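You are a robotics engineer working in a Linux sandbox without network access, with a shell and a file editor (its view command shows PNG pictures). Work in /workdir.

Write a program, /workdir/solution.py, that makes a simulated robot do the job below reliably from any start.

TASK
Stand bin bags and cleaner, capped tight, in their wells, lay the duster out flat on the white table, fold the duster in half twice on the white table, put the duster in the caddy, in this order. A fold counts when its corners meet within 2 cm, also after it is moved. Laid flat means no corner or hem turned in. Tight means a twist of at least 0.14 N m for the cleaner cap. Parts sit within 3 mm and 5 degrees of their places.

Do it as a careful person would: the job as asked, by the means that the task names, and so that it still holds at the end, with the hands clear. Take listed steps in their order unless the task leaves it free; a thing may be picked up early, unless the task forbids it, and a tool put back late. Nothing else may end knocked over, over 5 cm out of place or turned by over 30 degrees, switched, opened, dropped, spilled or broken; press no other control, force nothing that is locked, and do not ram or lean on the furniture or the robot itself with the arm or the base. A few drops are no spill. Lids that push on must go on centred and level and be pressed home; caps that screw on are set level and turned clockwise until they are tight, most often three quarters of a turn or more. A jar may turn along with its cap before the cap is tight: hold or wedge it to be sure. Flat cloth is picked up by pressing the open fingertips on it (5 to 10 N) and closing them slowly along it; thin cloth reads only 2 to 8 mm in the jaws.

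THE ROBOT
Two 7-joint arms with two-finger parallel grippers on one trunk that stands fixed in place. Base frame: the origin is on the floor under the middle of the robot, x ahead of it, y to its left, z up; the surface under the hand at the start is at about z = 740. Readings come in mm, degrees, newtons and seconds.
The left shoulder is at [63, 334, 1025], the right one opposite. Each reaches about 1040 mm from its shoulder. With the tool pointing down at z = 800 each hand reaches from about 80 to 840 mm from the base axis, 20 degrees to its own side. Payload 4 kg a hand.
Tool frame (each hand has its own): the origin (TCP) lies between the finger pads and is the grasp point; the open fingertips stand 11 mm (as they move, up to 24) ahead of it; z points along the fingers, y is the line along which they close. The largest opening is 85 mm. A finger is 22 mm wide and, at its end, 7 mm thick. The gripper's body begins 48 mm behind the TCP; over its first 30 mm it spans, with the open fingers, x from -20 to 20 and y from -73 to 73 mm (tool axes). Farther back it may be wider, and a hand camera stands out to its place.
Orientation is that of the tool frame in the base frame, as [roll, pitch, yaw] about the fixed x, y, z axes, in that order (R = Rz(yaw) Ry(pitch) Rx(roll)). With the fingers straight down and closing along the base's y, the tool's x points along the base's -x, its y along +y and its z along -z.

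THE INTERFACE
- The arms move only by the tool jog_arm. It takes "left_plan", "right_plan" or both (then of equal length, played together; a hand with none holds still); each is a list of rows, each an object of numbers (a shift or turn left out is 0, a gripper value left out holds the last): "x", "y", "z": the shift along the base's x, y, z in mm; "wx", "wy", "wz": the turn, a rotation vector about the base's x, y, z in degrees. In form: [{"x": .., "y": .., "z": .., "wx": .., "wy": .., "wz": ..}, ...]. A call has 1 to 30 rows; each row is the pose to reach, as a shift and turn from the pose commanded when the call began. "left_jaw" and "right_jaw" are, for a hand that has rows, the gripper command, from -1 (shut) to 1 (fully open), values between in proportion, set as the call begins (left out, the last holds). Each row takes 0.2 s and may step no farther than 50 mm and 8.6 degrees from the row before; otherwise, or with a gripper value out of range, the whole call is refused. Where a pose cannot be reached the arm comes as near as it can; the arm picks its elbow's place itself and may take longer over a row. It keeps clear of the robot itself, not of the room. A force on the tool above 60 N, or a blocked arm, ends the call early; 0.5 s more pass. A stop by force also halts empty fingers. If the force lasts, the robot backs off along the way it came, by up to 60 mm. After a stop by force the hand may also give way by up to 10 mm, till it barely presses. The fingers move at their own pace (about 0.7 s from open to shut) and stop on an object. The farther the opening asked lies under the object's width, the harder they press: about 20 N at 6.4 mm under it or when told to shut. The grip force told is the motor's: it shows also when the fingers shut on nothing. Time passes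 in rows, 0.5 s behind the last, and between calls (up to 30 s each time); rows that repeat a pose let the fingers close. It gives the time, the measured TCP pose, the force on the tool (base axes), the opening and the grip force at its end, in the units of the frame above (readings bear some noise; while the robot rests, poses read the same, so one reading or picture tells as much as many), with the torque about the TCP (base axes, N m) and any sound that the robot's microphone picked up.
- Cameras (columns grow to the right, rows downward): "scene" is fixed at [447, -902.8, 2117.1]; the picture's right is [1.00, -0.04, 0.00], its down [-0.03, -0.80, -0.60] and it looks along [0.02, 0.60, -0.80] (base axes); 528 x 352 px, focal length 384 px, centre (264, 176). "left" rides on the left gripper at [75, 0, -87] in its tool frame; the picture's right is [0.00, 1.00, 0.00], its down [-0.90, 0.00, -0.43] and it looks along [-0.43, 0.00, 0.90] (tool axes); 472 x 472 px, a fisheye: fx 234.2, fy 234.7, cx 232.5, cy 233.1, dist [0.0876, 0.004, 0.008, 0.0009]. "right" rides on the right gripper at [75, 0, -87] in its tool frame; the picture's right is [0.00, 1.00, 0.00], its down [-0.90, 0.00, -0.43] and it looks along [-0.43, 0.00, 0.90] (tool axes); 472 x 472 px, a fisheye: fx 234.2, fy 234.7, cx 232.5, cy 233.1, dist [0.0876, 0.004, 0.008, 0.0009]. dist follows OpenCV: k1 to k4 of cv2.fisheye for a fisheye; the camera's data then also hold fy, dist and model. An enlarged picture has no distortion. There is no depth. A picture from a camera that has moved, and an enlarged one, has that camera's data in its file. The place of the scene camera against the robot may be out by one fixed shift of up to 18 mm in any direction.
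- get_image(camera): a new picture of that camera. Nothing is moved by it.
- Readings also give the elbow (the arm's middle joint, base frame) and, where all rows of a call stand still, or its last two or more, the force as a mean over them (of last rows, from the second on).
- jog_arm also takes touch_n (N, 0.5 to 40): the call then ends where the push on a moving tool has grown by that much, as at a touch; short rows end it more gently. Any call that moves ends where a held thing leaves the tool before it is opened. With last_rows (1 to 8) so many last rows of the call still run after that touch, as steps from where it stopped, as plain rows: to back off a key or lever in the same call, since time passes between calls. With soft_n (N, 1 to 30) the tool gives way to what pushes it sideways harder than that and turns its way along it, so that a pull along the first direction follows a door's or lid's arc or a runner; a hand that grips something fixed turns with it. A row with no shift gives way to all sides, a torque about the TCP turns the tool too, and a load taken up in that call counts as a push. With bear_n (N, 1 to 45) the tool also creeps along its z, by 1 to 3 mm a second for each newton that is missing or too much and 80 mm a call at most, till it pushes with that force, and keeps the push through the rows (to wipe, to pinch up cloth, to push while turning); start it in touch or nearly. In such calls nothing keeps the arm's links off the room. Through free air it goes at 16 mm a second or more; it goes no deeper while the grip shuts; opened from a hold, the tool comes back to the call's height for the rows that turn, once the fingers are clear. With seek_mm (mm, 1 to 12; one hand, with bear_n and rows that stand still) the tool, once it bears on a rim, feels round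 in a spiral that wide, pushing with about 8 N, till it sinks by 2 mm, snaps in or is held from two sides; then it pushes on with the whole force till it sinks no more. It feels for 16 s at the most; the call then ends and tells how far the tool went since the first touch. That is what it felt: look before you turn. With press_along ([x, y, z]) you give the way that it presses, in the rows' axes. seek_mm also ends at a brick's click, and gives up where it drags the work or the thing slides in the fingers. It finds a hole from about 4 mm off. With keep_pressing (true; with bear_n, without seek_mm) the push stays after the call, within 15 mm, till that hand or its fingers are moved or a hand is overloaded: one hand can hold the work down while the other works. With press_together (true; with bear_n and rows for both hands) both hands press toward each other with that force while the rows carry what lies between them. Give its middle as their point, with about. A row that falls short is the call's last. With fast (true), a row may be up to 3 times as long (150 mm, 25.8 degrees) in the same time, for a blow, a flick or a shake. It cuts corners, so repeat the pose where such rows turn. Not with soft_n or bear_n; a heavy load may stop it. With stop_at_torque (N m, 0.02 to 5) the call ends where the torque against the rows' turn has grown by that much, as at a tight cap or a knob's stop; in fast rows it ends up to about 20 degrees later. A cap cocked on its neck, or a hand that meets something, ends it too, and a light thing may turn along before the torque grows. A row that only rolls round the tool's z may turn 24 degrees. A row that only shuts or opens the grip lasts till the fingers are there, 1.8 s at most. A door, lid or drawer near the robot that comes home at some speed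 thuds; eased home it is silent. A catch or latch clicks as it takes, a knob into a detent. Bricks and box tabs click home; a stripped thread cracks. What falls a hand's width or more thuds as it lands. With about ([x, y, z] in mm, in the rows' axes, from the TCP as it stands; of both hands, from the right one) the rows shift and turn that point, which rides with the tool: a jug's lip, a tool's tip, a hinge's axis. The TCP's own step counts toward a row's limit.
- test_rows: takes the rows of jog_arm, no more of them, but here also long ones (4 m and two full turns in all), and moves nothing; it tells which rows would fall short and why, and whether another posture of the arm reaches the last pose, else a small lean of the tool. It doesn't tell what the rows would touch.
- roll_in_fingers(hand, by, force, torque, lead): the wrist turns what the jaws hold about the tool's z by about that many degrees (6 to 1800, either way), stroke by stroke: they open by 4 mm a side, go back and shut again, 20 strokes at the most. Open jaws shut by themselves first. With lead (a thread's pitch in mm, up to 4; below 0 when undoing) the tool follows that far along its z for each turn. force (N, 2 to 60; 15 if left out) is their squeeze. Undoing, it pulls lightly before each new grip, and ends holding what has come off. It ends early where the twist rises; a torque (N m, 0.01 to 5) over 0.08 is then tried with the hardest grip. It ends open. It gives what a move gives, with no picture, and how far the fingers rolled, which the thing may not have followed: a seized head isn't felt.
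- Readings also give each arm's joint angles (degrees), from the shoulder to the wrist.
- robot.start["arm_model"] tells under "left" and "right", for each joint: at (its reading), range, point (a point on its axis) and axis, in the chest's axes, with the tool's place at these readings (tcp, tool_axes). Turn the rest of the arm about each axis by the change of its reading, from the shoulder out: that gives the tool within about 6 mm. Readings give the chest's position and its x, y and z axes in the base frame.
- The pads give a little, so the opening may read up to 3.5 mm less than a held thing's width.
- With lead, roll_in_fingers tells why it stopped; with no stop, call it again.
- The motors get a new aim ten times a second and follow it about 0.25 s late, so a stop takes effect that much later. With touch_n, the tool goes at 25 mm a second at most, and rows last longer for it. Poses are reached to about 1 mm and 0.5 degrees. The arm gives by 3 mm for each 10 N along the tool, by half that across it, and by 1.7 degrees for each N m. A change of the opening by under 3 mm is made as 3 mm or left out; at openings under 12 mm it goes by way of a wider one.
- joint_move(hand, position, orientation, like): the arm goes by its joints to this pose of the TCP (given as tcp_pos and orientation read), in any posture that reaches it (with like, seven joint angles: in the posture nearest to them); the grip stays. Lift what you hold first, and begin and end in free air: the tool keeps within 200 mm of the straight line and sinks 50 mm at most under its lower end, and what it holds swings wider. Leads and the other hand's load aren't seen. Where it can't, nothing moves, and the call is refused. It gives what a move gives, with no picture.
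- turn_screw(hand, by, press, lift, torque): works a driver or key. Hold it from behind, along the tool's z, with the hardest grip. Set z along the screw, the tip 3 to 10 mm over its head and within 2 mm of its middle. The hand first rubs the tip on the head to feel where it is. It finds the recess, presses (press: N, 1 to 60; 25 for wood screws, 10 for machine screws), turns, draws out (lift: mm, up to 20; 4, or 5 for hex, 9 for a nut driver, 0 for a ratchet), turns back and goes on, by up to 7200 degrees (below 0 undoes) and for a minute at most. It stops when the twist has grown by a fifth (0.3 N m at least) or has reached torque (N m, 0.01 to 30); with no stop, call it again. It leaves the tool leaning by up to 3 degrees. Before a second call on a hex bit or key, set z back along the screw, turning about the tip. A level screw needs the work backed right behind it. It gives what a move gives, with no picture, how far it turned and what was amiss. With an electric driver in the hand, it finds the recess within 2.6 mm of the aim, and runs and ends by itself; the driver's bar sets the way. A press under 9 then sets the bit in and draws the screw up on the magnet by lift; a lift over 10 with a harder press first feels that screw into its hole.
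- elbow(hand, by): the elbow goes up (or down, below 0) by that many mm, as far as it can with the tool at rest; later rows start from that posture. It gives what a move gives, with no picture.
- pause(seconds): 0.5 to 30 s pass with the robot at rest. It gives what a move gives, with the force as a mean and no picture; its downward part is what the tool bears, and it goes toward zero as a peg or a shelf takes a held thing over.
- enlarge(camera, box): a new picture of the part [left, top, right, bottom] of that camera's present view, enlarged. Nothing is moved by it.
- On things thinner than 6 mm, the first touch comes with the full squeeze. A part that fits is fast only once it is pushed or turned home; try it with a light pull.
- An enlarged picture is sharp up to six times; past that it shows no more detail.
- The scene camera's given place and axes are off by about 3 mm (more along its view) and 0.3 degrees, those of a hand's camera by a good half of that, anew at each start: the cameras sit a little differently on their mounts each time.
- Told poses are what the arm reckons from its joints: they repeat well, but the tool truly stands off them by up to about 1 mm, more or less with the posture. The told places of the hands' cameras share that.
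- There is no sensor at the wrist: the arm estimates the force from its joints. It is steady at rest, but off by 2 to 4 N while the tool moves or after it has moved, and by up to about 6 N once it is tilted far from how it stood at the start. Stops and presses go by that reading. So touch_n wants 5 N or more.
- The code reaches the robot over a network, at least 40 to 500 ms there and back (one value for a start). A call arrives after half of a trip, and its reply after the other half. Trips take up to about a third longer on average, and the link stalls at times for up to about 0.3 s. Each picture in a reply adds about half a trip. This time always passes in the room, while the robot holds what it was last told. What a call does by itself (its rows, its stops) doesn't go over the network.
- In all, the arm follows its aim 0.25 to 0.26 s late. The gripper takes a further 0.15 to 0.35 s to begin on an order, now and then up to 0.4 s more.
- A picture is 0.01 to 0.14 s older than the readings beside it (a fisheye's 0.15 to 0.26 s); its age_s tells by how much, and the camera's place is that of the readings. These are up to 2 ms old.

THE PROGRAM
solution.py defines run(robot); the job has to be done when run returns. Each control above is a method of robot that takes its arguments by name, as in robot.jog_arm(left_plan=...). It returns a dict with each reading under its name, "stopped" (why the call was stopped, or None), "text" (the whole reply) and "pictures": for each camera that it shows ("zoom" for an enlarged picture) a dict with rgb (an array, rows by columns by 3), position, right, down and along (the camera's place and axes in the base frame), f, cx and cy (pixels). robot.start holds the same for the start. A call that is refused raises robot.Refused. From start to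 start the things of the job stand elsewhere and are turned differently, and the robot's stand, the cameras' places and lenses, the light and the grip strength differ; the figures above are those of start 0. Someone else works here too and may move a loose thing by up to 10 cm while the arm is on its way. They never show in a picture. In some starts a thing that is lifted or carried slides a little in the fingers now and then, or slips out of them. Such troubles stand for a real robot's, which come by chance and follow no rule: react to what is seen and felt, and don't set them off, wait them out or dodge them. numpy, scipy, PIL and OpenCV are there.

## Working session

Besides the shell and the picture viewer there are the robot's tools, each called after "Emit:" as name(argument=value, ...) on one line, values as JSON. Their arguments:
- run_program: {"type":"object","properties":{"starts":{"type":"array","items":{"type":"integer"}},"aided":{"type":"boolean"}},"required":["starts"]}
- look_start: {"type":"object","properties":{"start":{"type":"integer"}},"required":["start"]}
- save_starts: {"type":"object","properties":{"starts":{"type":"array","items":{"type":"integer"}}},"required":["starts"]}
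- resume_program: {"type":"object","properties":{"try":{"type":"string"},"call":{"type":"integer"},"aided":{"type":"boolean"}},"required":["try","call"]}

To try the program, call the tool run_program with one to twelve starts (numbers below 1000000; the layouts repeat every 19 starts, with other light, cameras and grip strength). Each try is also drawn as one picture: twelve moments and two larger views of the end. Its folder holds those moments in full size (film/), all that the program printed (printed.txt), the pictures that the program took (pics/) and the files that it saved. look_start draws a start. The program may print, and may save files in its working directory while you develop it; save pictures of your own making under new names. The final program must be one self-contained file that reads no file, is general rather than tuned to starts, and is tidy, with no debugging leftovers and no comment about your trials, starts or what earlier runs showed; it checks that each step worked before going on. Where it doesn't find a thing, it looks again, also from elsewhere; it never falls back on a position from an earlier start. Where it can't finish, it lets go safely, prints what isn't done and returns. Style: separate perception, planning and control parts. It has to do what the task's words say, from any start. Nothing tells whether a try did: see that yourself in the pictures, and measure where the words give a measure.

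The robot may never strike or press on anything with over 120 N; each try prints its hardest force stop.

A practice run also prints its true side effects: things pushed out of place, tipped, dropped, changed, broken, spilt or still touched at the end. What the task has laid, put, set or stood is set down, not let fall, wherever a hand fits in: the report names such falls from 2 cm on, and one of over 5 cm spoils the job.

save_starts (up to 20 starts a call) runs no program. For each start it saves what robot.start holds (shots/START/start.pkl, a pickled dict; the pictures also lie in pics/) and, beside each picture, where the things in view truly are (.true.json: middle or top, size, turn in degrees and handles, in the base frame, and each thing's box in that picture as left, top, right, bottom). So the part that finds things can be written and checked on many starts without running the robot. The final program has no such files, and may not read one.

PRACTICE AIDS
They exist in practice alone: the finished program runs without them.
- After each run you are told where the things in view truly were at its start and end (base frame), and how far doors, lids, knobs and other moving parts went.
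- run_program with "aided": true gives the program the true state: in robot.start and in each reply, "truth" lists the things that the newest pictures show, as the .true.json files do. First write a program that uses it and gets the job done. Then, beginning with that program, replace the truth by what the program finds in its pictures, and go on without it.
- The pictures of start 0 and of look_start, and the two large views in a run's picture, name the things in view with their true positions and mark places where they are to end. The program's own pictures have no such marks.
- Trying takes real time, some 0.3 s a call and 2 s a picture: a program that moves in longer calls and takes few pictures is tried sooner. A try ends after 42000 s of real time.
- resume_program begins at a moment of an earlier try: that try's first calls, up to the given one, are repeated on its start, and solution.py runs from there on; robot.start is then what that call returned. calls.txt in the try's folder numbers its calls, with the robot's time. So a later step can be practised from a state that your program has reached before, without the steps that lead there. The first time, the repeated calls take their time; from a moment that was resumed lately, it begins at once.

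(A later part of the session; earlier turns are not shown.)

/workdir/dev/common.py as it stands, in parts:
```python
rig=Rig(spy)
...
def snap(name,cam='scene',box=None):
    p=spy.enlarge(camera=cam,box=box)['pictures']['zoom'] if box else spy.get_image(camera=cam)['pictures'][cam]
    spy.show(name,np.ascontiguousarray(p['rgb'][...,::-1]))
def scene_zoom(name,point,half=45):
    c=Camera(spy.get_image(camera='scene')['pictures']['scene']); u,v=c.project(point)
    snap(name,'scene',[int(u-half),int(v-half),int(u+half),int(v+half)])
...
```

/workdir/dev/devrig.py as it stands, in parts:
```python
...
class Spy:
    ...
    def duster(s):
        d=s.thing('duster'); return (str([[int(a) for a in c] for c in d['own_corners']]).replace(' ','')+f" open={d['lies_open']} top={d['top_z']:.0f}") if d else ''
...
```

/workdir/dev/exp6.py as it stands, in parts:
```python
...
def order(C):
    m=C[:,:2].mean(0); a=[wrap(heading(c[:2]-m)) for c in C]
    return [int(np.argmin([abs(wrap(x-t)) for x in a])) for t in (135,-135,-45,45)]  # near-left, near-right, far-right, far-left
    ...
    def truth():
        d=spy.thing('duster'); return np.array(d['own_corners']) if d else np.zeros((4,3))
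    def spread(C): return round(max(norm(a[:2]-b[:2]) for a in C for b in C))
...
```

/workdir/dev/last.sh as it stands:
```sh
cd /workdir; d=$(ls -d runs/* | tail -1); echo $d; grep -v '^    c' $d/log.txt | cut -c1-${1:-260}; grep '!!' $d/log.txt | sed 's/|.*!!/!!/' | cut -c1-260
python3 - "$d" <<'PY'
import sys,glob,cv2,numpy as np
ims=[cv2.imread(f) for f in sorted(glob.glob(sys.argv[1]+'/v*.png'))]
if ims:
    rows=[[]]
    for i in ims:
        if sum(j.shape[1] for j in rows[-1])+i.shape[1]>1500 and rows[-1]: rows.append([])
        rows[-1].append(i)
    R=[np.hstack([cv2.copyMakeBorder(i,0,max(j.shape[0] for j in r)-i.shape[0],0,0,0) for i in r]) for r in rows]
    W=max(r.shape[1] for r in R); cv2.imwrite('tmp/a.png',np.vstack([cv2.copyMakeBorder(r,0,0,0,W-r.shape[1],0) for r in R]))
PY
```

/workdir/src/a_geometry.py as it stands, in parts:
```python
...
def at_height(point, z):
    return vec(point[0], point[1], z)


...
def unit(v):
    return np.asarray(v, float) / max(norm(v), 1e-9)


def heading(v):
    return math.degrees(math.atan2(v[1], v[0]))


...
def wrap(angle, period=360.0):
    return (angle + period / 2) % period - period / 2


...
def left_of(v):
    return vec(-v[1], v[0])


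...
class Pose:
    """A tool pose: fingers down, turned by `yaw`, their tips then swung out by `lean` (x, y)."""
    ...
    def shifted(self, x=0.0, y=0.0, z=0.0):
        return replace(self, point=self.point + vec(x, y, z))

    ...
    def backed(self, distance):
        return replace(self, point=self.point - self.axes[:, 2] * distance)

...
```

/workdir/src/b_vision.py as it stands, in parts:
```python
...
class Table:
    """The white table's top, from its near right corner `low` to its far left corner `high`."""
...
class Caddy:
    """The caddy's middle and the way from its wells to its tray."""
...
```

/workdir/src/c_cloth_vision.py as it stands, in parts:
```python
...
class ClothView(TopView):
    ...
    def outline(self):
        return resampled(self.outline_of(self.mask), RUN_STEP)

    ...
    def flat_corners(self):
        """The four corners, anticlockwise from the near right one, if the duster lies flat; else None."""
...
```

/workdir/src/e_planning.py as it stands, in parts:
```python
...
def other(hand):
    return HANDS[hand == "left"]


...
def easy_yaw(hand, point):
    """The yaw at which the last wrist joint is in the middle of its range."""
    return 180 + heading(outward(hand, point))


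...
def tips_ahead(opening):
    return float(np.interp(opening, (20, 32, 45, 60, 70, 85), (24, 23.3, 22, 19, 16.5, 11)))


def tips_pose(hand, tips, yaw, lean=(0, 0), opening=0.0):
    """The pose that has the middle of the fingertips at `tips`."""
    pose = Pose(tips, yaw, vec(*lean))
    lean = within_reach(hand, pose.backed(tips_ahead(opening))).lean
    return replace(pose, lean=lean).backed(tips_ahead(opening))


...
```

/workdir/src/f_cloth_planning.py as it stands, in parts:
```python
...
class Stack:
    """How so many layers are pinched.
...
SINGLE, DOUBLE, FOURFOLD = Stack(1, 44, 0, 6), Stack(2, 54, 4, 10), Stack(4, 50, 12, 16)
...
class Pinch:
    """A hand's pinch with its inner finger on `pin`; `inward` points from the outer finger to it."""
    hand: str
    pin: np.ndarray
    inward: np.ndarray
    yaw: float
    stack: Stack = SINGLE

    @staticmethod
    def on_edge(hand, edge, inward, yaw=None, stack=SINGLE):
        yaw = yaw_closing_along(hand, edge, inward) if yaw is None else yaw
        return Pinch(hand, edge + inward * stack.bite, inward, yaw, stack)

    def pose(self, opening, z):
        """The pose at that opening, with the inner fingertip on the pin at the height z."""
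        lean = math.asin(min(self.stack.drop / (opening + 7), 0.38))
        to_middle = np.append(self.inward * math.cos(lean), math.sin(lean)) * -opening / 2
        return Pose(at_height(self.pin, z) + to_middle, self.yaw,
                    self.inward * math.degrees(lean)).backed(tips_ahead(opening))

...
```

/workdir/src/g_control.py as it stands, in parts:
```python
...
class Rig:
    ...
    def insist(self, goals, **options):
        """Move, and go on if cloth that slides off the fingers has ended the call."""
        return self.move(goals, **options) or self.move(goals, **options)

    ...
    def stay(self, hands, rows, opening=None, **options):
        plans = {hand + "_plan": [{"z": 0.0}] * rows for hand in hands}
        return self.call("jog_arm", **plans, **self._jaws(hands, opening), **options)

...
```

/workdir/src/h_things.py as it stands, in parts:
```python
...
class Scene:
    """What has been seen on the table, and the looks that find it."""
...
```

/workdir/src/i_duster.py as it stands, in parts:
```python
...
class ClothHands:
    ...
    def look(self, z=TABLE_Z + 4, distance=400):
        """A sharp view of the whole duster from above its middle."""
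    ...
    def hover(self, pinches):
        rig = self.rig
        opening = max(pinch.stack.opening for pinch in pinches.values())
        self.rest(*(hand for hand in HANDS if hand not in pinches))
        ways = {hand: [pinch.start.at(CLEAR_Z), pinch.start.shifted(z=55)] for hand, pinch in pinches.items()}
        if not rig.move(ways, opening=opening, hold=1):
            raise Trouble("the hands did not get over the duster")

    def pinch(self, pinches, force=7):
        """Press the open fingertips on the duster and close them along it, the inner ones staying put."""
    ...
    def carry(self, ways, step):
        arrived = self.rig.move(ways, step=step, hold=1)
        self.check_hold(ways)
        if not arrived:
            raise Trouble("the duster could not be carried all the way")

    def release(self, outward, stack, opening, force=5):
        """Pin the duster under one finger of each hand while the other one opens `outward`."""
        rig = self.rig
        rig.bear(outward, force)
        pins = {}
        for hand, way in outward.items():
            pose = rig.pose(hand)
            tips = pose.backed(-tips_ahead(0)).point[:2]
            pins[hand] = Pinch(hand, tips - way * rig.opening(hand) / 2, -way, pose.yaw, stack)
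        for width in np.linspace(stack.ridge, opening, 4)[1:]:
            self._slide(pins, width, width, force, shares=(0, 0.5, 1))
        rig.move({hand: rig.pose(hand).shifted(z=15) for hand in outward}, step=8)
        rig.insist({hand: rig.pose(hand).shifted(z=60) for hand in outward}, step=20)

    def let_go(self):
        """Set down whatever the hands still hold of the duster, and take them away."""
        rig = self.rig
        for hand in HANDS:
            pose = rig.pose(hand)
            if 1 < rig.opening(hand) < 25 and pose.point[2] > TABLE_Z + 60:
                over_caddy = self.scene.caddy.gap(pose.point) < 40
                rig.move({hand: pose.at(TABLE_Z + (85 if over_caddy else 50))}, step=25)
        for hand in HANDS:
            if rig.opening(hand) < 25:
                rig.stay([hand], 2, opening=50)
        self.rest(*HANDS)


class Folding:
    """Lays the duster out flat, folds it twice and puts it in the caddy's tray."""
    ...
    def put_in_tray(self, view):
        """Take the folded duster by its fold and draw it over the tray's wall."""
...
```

View /workdir/tmp/a.png

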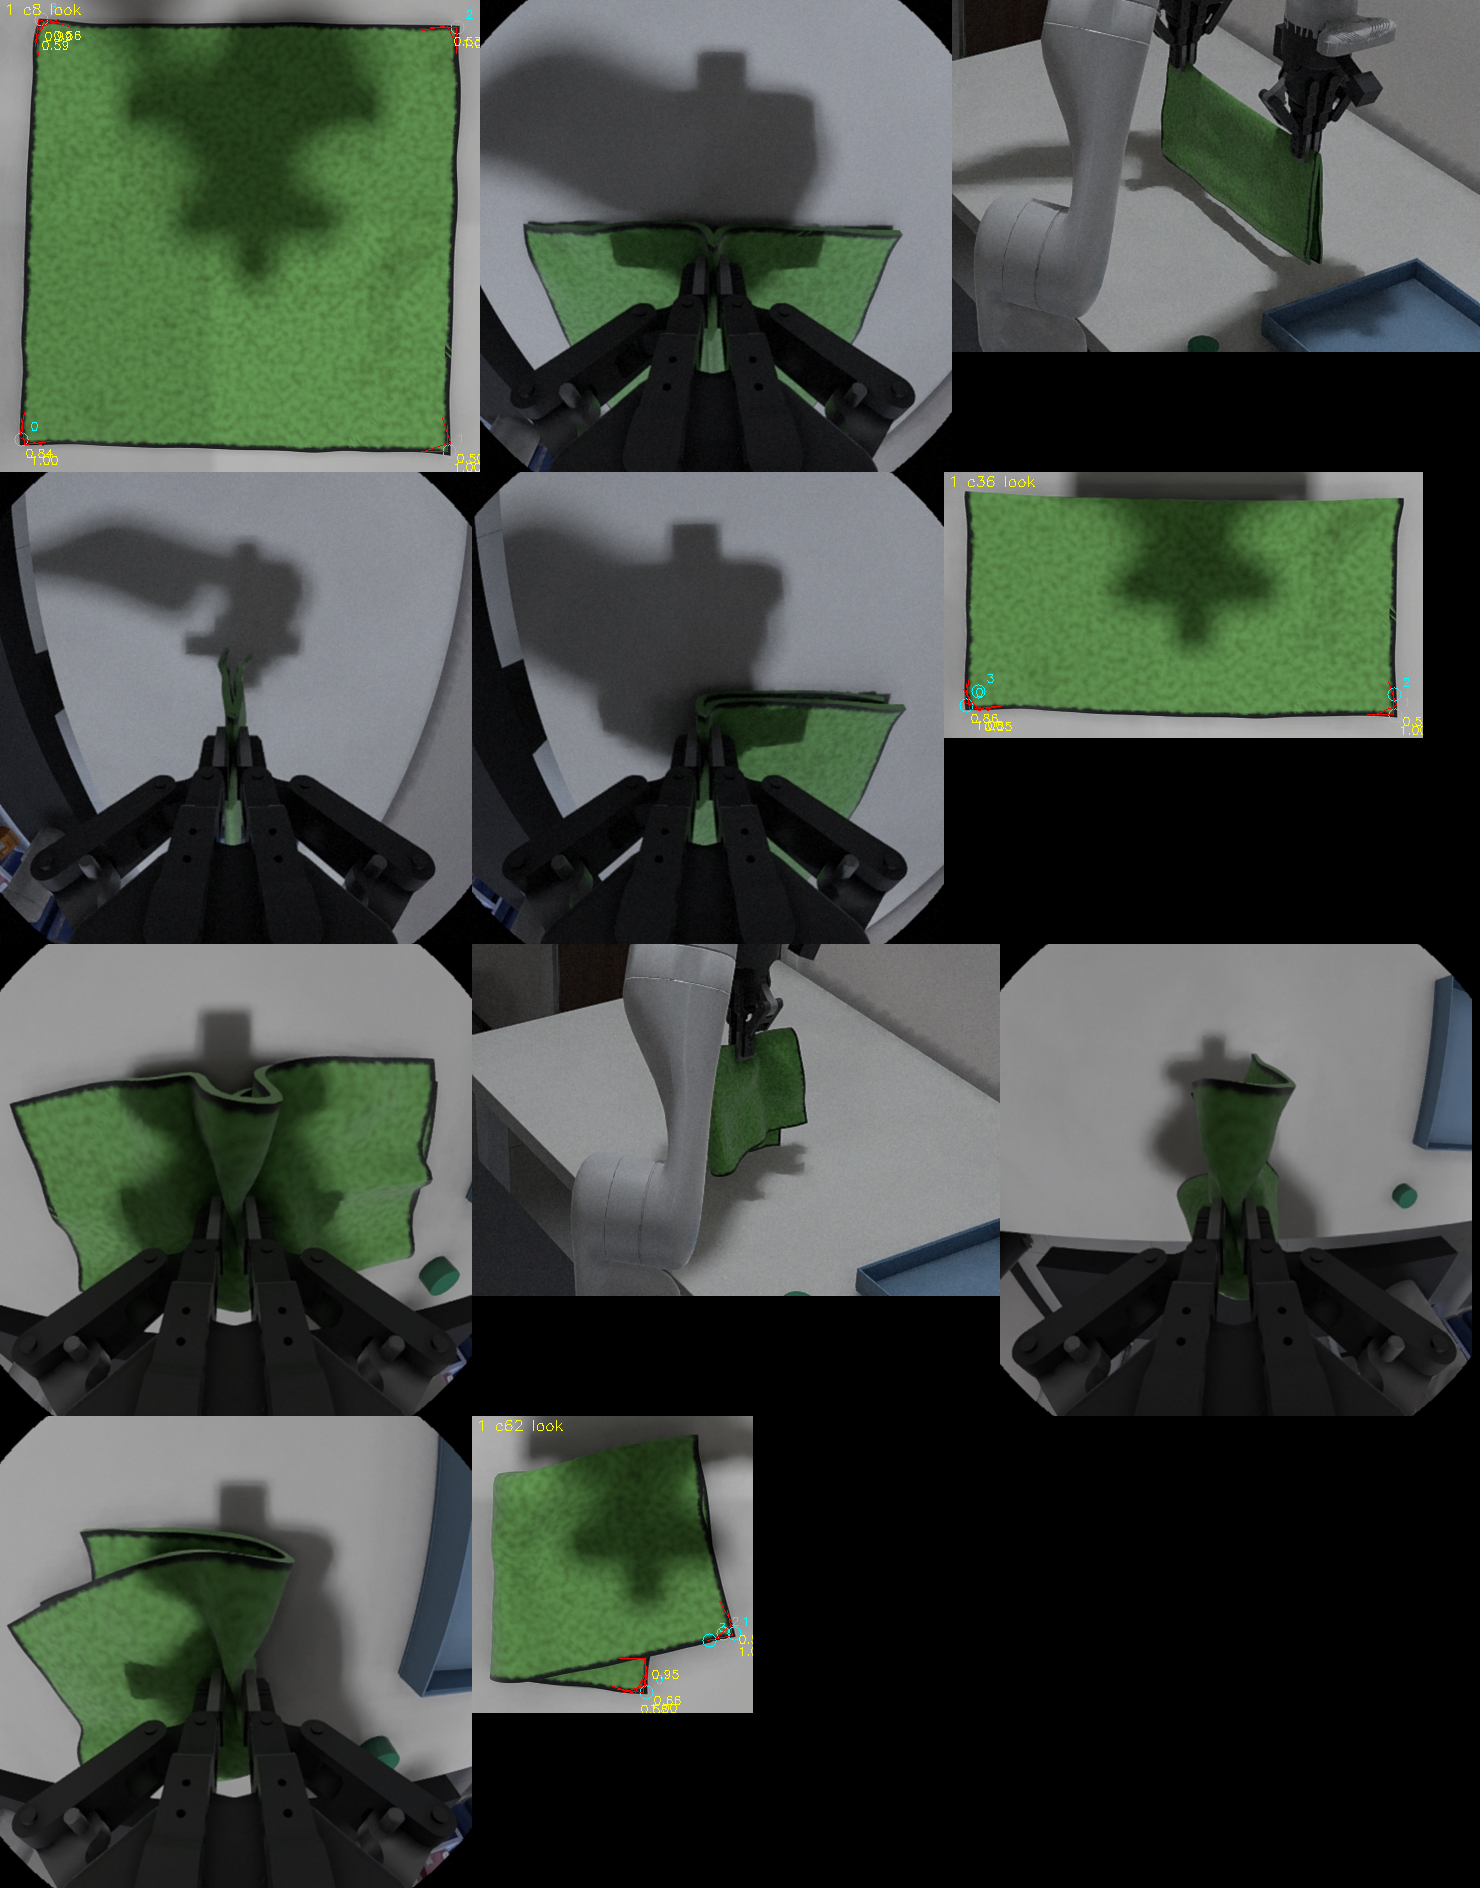

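```bash
cd /workdir && cat >> dev/common.py <<'EOF'
class Ridge(Pinch):
    tilt=np.zeros(2)
    def pose(self,opening,z): return Pose(at_height(self.pin,z),self.yaw,self.tilt).backed(tips_ahead(opening))
def ridge_pair(ends,inward,stack,tilt=0):
    P={}
    for h in HANDS:
        out=unit(ends[h]-ends[other(h)]); y=heading(out)+180; e=easy_yaw(h,ends[h])
        P[h]=Ridge(h,ends[h],inward,e+wrap(y-e),stack); object.__setattr__(P[h],'tilt',-out*tilt)
    return P
def drape(P,trail,mid,stops):
    c=np.mean([p.pin for p in P.values()],axis=0)
    W={h:[tips_pose(h,at_height(p.pin+(mid-c)*k+trail*a,TABLE_Z+z),p.yaw,p.tilt+trail*l) for k,a,z,l in stops] for h,p in P.items()}
    spy.say('leans',{h:[w.lean.round().tolist() for w in W[h]] for h in W}); return W
EOF
cat > tmp/trials.py <<'EOF'
exec(open('/workdir/dev/common.py').read())
sc=Scene(rig); sc.table=Table(vec(250,-662),vec(830,538)); sc.caddy=Caddy(vec(521,-371),vec(0,1))
fo=Folding(rig,sc); hands=fo.hands; hands.centre=vec(460,-30)
c=hands.look().flat_corners(); ids=order(truth())
left=unit(c[3]+c[2]-c[0]-c[1]); ahead=-left_of(left)
P=ridge_pair({'left':(c[2]+c[3])/2-left*25,'right':(c[0]+c[1])/2+left*25},ahead,Stack(1,40,0,6))
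hands.hover(P); hands.pinch(P); mid=vec(540,10)
hands.carry(drape(P,ahead,mid,[(0,0,80,0),(0.5,0,160,10),(1,60,155,45)]),step=25); snap('hung','left')
hands.carry(drape(P,ahead,mid,[(1,55,120,45),(1,-30,42,45)]),step=20); snap('laid','left')
hands.carry(drape(P,ahead,mid,[(1,-60,12,0)]),step=20)
hands.release({h:-ahead for h in HANDS},SINGLE,60)
hands.centre=mid
v=hands.look(z=TABLE_Z+9,distance=330); C=truth()[ids]; spy.say('FOLD1',(C[0]-C[3]).round(),(C[1]-C[2]).round())
o=v.outline(); mid=(o.min(0)+o.max(0))/2; half=(o.max(0)-o.min(0))[0]/2-24
P=ridge_pair({'left':mid+ahead*half,'right':mid-ahead*half},left,Stack(2,50,0,12),tilt=8)
hands.hover(P); hands.pinch(P,force=8); snap('ridge','left'); snap('ridge','right')
mid=mid+left*30
hands.carry(drape(P,left,mid,[(0,0,80,0),(0.5,0,160,10),(1,60,155,35)]),step=25); scene_zoom('hung',at_height(mid+left*70,820)); snap('hung','left')
hands.carry(drape(P,left,mid,[(1,55,120,35),(1,-30,48,35)]),step=20); snap('laid','left')
hands.carry(drape(P,left,mid,[(1,-60,20,0)]),step=20)
hands.release({h:-left for h in HANDS},DOUBLE,60); hands.centre=mid
v=hands.look(z=TABLE_Z+16,distance=330); C=truth()[ids]; spy.say('FOLD2',(C-C[3]).round().astype(int).tolist(),spread(C))
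EOF
python3 - <<'EOF'
import re
s=open('/workdir/src/i_duster.py').read()
print(s[s.index('    def release'):s.index('    def let_go')])
EOF
```

```text
    def release(self, outward, stack, opening, force=5):
        """Pin the duster under one finger of each hand while the other one opens `outward`."""
        rig = self.rig
        rig.bear(outward, force)
        pins = {}
        for hand, way in outward.items():
            pose = rig.pose(hand)
            tips = pose.backed(-tips_ahead(0)).point[:2]
            pins[hand] = Pinch(hand, tips - way * rig.opening(hand) / 2, -way, pose.yaw, stack)
        for width in np.linspace(stack.ridge, opening, 4)[1:]:
            self._slide(pins, width, width, force, shares=(0, 0.5, 1))
        rig.move({hand: rig.pose(hand).shifted(z=15) for hand in outward}, step=8)
        rig.insist({hand: rig.pose(hand).shifted(z=60) for hand in outward}, step=20)
```

```bash
cd /workdir && python3 - <<'EOF'
s=open('src/f_cloth_planning.py').read()
s=s.replace('''    stack: Stack = SINGLE

    @staticmethod
    def on_edge''','''    stack: Stack = SINGLE
    tilt: float = 0.0
    centred: bool = False

    @staticmethod
    def on_edge''')
s=s.replace('''        to_middle = np.append(self.inward * math.cos(lean), math.sin(lean)) * -opening / 2
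        return Pose(at_height(self.pin, z) + to_middle, self.yaw,
                    self.inward * math.degrees(lean)).backed(tips_ahead(opening))''','''        to_middle = np.append(self.inward * math.cos(lean), math.sin(lean)) * -opening / 2 * (not self.centred)
        return Pose(at_height(self.pin, z) + to_middle, self.yaw,
                    self.inward * math.degrees(lean) + left_of(self.inward) * self.tilt).backed(tips_ahead(opening))''')
open('src/f_cloth_planning.py','w').write(s)
s=open('src/i_duster.py').read()
s=s.replace("-way, pose.yaw, stack)","-way, pose.yaw, stack,\n                               tilt=pose.lean @ left_of(-way))")
open('src/i_duster.py','w').write(s)
s=open('dev/common.py').read()
s=s[:s.index('class Ridge')]+'''def ridge_pair(ends,inward,stack,tilt=0):
    P={}
    for h in HANDS:
        out=unit(ends[h]-ends[other(h)]); y=heading(out)+180; e=easy_yaw(h,ends[h])
        P[h]=Pinch(h,ends[h],inward,e+wrap(y-e),stack,-tilt*np.sign(out@left_of(inward)),True)
    return P
def drape(P,trail,mid,stops):
    c=np.mean([p.pin for p in P.values()],axis=0)
    W={h:[tips_pose(h,at_height(p.pin+(mid-c)*k+trail*a,TABLE_Z+z),p.yaw,left_of(p.inward)*p.tilt+trail*l) for k,a,z,l in stops] for h,p in P.items()}
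    spy.say('leans',{h:[w.lean.round().tolist() for w in W[h]] for h in W}); return W
'''
open('dev/common.py','w').write(s)
EOF
```

```text
(no output)
```

Emit:
resume_program(try="038_start1", call=152, aided=true)

```text
start 1: the program ran to its end; ended at 446 s after 63 calls; force stops 0; side effects: bag roll on the floor; picture: runs/040_start1/film.png
truly, at the start (base frame, mm): cleaner bottle middle [336.0, -506.0, 810.0], turned 162.0 degrees; bin bag roll middle [316.0, -121.0, 800.0], turned 118.0 degrees; cleaner cap middle [328.0, -226.0, 750.0], turned -66.0 degrees; duster middle [457.0, 269.0, 761.0], its own corners [[342.0, 227.0, 769.0], [453.0, 182.0, 748.0], [472.0, 230.0, 788.0], [485.0, 421.0, 743.0]], 31% lying open; white table top [540.0, -60.0, 740.0], turned -90.0 degrees; caddy top [520.0, -330.0, 744.0], turned -90.0 degrees; rag middle [471.0, -829.0, 752.0], its own corners [[425.0, -764.0, 743.0], [420.0, -775.0, 749.0], [398.0, -780.0, 743.0], [413.0, -769.0, 758.0]], 31% lying open; order thirteen bag middle [660.0, -800.0, 868.0], turned -87.0 degrees; order fifteen bag middle [660.0, -925.0, 868.0], turned -85.0 degrees
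truly, at the end (base frame, mm): cleaner bottle middle [336.0, -506.0, 810.0], turned 162.0 degrees; cleaner cap middle [328.0, -226.0, 750.0], turned -66.0 degrees; duster middle [541.0, 32.0, 753.0], its own corners [[613.0, 89.0, 744.0], [617.0, 100.0, 756.0], [602.0, 107.0, 760.0], [603.0, 104.0, 743.0]], 28% lying open; white table top [540.0, -60.0, 740.0], turned -90.0 degrees; caddy top [520.0, -330.0, 744.0], turned -90.0 degrees
```

```bash
cd /workdir && sh dev/last.sh 220
```

```text
runs/040_start1
[8 t=328 r=14] look area 1.05 runs [302, 300, 300, 294] corners 8 [[608,-184,744],[614,113,750],[319,121,743],[314,-171,743]] open=1.0 top=750
[15 t=347 r=95] pinch {'left': ([468.0, 92.0], -1, 269, 1, 4.3), 'right': ([463.0, -152.0], -1, 89, 1, 4.0)} [[588,-183,743],[595,113,749],[341,121,743],[336,-174,743]] open=0.89 top=771
[15 t=347 r=95] leans {'left': [[0.0, 0.0], [10.0, -0.0], [45.0, -1.0]], 'right': [[0.0, 0.0], [10.0, -0.0], [45.0, -1.0]]}
[16 t=350 r=133] carry  [[594,-141,767],[621,151,770],[600,158,764],[590,-137,762]] open=0.13 top=909
[17 t=350 r=137] leans {'left': [[45.0, -1.0], [45.0, -1.0]], 'right': [[45.0, -1.0], [45.0, -1.0]]}
[18 t=355 r=179] carry  [[629,-143,743],[632,155,746],[600,157,748],[597,-138,744]] open=0.46 top=794
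[19 t=355 r=183] leans {'left': [[0.0, 0.0]], 'right': [[0.0, 0.0]]}
[20 t=358 r=211] carry  [[608,-143,746],[614,154,750],[598,157,750],[595,-137,743]] open=0.51 top=769
[26 t=369 r=295] release  [[605,-144,747],[613,153,752],[601,156,749],[594,-137,743]] open=0.52 top=774
[34 t=385 r=321] look area 0.54 runs [300, 154, 148] corners 5 [[605,-144,747],[613,153,752],[601,156,749],[594,-137,743]] open=0.52 top=774
[34 t=385 r=321] FOLD1 [-12.   3.  -3.] [-11.   7.  -4.]
[41 t=405 r=433] pinch {'left': ([592.0, 6.0], 89, 179, 2, 8.6), 'right': ([483.0, 8.0], 89, 359, 2, 7.9)} [[609,-122,747],[615,129,750],[605,134,749],[599,-116,743]] open=0.45 top=775
[43 t=405 r=447] leans {'left': [[-8.0, 0.0], [-8.0, 10.0], [-4.0, 33.0]], 'right': [[8.0, -0.0], [8.0, 10.0], [9.0, 35.0]]}
[44 t=410 r=495] carry  [[611,83,762],[611,120,774],[597,129,763],[599,90,757]] open=0.12 top=913
[47 t=410 r=513] leans {'left': [[-5.0, 34.0], [1.0, 30.0]], 'right': [[9.0, 35.0], [9.0, 35.0]]}
[48 t=414 r=542] carry  [[615,84,743],[616,124,767],[602,124,765],[604,99,743]] open=0.24 top=806
[49 t=414 r=547] leans {'left': [[-8.0, 0.0]], 'right': [[8.0, -0.0]]}
[50 t=417 r=574] carry  [[613,84,743],[617,94,755],[603,100,759],[603,97,743]] open=0.23 top=782
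[56 t=427 r=667] release  [[613,89,744],[617,100,756],[602,107,760],[603,104,743]] open=0.28 top=772
[63 t=445 r=697] look area 0.28 runs [154, 150] corners 2 [[613,89,744],[617,100,756],[602,107,760],[603,104,743]] open=0.28 top=772
[63 t=445 r=697] FOLD2 [[-15, 7, 4], [-14, 4, -13], [-4, -11, -12], [0, 0, 0]] 21
```

View /workdir/tmp/a.png

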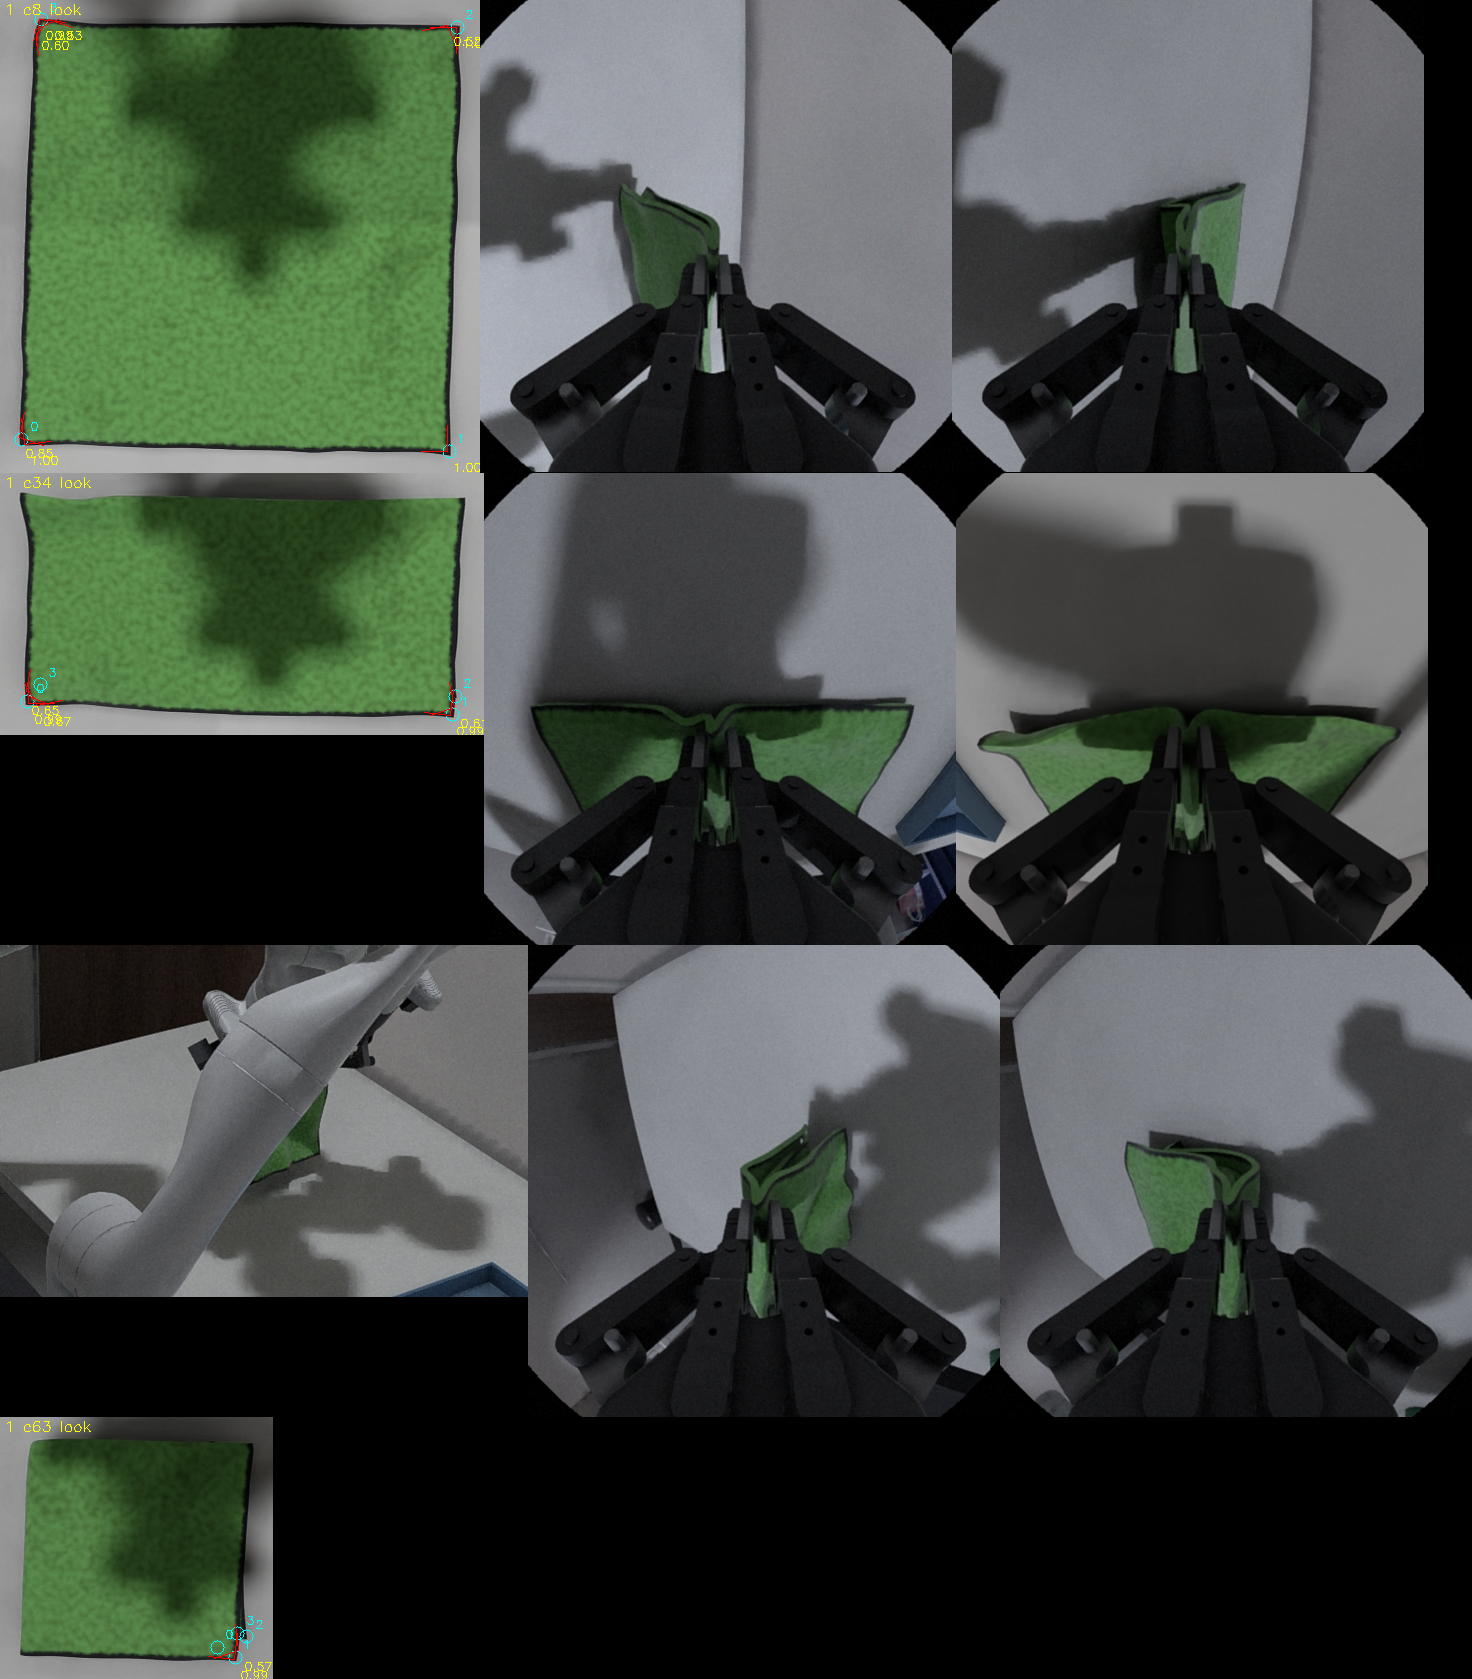

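```bash
cd /workdir && cat >> dev/common.py <<'EOF'
def slip_off(opening=30):
    rig.stay(HANDS,2,opening=opening); spy.say('opened',spy.duster())
    rig.insist({h:rig.pose(h).backed(45) for h in HANDS},step=12); spy.say('backed',spy.duster())
    rig.insist({h:rig.pose(h).shifted(z=80) for h in HANDS})
EOF
cat > tmp/trials.py <<'EOF'
exec(open('/workdir/dev/common.py').read())
sc=Scene(rig); sc.table=Table(vec(250,-662),vec(830,538)); sc.caddy=Caddy(vec(521,-371),vec(0,1))
fo=Folding(rig,sc); hands=fo.hands; hands.centre=vec(460,-30)
c=hands.look().flat_corners(); ids=order(truth())
left=unit(c[3]+c[2]-c[0]-c[1]); ahead=-left_of(left)
P=ridge_pair({'left':(c[2]+c[3])/2-left*25,'right':(c[0]+c[1])/2+left*25},ahead,Stack(1,40,0,6))
hands.hover(P); hands.pinch(P); mid=vec(515,30)
hands.carry(drape(P,ahead,mid,[(0,0,80,0),(0.5,0,160,10),(1,110,155,45)]),step=25)
hands.carry(drape(P,ahead,mid,[(1,100,125,45),(1,0,50,45),(1,-55,18,45)]),step=20); snap('laid','left')
slip_off()
hands.centre=mid
v=hands.look(z=TABLE_Z+9,distance=330); C=truth()[ids]; spy.say('FOLD1',(C[0]-C[3]).round(),(C[1]-C[2]).round())
o=v.outline(); mid=(o.min(0)+o.max(0))/2; half=(o.max(0)-o.min(0))[0]/2-24
P=ridge_pair({'left':mid+ahead*half,'right':mid-ahead*half},left,Stack(2,50,0,12),tilt=8)
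hands.hover(P); hands.pinch(P,force=8)
mid=vec(490,160)
hands.carry(drape(P,left,mid,[(0,0,80,0),(0.5,0,160,10),(1,110,155,45)]),step=25); snap('hung','left')
hands.carry(drape(P,left,mid,[(1,100,125,45),(1,0,56,45),(1,-55,26,45)]),step=20); snap('laid','left'); snap('laid','right')
slip_off(36); hands.centre=mid
v=hands.look(z=TABLE_Z+16,distance=330); C=truth()[ids]; spy.say('FOLD2',(C-C[3]).round().astype(int).tolist(),spread(C))
fo.put_in_tray(v); v=fo.hands.look(z=TABLE_Z+22,distance=330); C=truth()[ids]; spy.say('TRAY',(C-C[3]).round().astype(int).tolist(),spread(C))
EOF
```

```text
(no output)
```

Emit:
resume_program(try="038_start1", call=152, aided=true)

```text
start 1: the program ran to its end; ended at 479 s after 74 calls; force stops 0; side effects: bag roll on the floor; picture: runs/041_start1/film.png
truly, at the start (base frame, mm): cleaner bottle middle [336.0, -506.0, 810.0], turned 162.0 degrees; bin bag roll middle [316.0, -121.0, 800.0], turned 118.0 degrees; cleaner cap middle [328.0, -226.0, 750.0], turned -66.0 degrees; duster middle [457.0, 269.0, 761.0], its own corners [[342.0, 227.0, 769.0], [453.0, 182.0, 748.0], [472.0, 230.0, 788.0], [485.0, 421.0, 743.0]], 31% lying open; white table top [540.0, -60.0, 740.0], turned -90.0 degrees; caddy top [520.0, -330.0, 744.0], turned -90.0 degrees; rag middle [471.0, -829.0, 752.0], its own corners [[425.0, -764.0, 743.0], [420.0, -775.0, 749.0], [398.0, -780.0, 743.0], [413.0, -769.0, 758.0]], 31% lying open; order thirteen bag middle [660.0, -800.0, 868.0], turned -87.0 degrees; order fifteen bag middle [660.0, -925.0, 868.0], turned -85.0 degrees
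truly, at the end (base frame, mm): cleaner bottle middle [336.0, -506.0, 810.0], turned 162.0 degrees; cleaner cap middle [328.0, -226.0, 750.0], turned -66.0 degrees; duster middle [515.0, -322.0, 757.0], its own corners [[587.0, -250.0, 747.0], [584.0, -264.0, 774.0], [578.0, -247.0, 766.0], [579.0, -250.0, 753.0]], 26% lying open; white table top [540.0, -60.0, 740.0], turned -90.0 degrees; caddy top [520.0, -330.0, 744.0], turned -90.0 degrees; caddy middle [520.0, -370.0, 762.0], turned -90.0 degrees
```

```bash
cd /workdir && sh dev/last.sh 220
```

```text
runs/041_start1
[8 t=328 r=13] look area 1.05 runs [302, 300, 300, 294] corners 10 [[608,-184,744],[614,113,750],[319,121,743],[314,-171,743]] open=1.0 top=750
[15 t=348 r=92] pinch {'left': ([468.0, 92.0], -1, 269, 1, 4.0), 'right': ([463.0, -153.0], -1, 89, 1, 4.3)} [[588,-183,743],[594,113,750],[341,121,743],[335,-174,743]] open=0.89 top=769
[15 t=348 r=92] leans {'left': [[0.0, 0.0], [10.0, -0.0], [45.0, -1.0]], 'right': [[0.0, 0.0], [10.0, -0.0], [45.0, -1.0]]}
[16 t=352 r=131] carry  [[620,-122,766],[649,171,768],[629,177,764],[616,-117,762]] open=0.1 top=908
[16 t=352 r=131] leans {'left': [[45.0, -1.0], [45.0, -1.0], [45.0, -1.0]], 'right': [[45.0, -1.0], [45.0, -1.0], [45.0, -1.0]]}
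[17 t=358 r=188] carry  [[589,-122,749],[594,175,757],[584,178,751],[581,-117,743]] open=0.52 top=769
[19 t=361 r=205] opened [[589,-122,748],[594,175,757],[584,178,751],[581,-117,743]] open=0.51 top=778
[21 t=363 r=213] backed [[589,-122,748],[594,175,757],[584,178,751],[581,-117,743]] open=0.51 top=778
[30 t=384 r=250] look area 0.53 runs [302, 148, 148, 90] corners 5 [[589,-122,748],[594,175,757],[584,178,751],[581,-117,743]] open=0.51 top=778
[30 t=384 r=250] FOLD1 [-10.   3.  -6.] [-8.  5. -5.]
[37 t=404 r=373] pinch {'left': ([574.0, 30.0], 89, 179, 2, 9.4), 'right': ([467.0, 32.0], 89, 359, 2, 7.9)} [[593,-96,748],[601,143,756],[590,154,750],[584,-92,743]] open=0.43 top=780
[37 t=404 r=373] leans {'left': [[-8.0, 0.0], [-8.0, 10.0], [-7.0, 45.0]], 'right': [[8.0, -0.0], [8.0, 10.0], [9.0, 45.0]]}
[38 t=408 r=418] carry  [[566,252,762],[568,310,788],[553,297,762],[557,260,760]] open=0.12 top=910
[39 t=408 r=423] leans {'left': [[-7.0, 45.0], [-7.0, 45.0], [-7.0, 45.0]], 'right': [[9.0, 45.0], [9.0, 45.0], [9.0, 45.0]]}
[40 t=413 r=462] carry  [[564,203,743],[571,217,787],[556,229,779],[557,223,764]] open=0.25 top=787
[43 t=416 r=488] opened [[565,203,743],[571,220,787],[556,231,780],[556,225,764]] open=0.26 top=787
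[44 t=417 r=497] backed [[565,203,743],[570,218,788],[555,230,781],[556,225,765]] open=0.27 top=788
[52 t=433 r=521] look area 0.27 runs [146, 132, 40] corners 2 [[565,203,743],[570,218,788],[555,230,781],[556,225,765]] open=0.27 top=788
[52 t=433 r=521] FOLD2 [[-15, 12, -7], [-14, 7, -23], [-5, -15, -45], [0, 0, 0]] 29
[61 t=453 r=610] pinch {'right': ([497.0, 132.0], 87, 177, 4, 9.4)} [[569,221,743],[572,221,769],[561,236,760],[561,228,747]] open=0.24 top=787
[63 t=462 r=712] carry  [[587,-249,747],[582,-258,774],[578,-244,767],[579,-248,753]] open=0.24 top=795
[69 t=472 r=806] release  [[587,-250,747],[584,-264,774],[578,-247,766],[579,-250,753]] open=0.26 top=783
[74 t=477 r=816] look area 0.26 runs [154, 138] corners 5 [[587,-250,747],[584,-264,774],[578,-247,766],[579,-250,753]] open=0.26 top=783
[74 t=477 r=816] TRAY [[-6, 17, -8], [-5, 14, -21], [3, 14, -27], [0, 0, 0]] 18
    c20 t=361.8 jog_arm  !! left hand out of reach, approached as far as the arm can: row 1 (row 1: joint 4 at its end (1 is at the shoulder); short by 8.0 mm and 0.0 degrees) # [[589,-122,748],[594,175,757],[584,178,751],[581,-117,743]] open=0.51 top=778
    c21 t=363.0 jog_arm  !! left hand out of reach, approached as far as the arm can: row 1 (row 1: joint 4 at its end (1 is at the shoulder); short by 7.0 mm and 0.0 degrees) # [[589,-122,748],[594,175,757],[584,178,751],[581,-117,743]] open=0.51 top=778
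```

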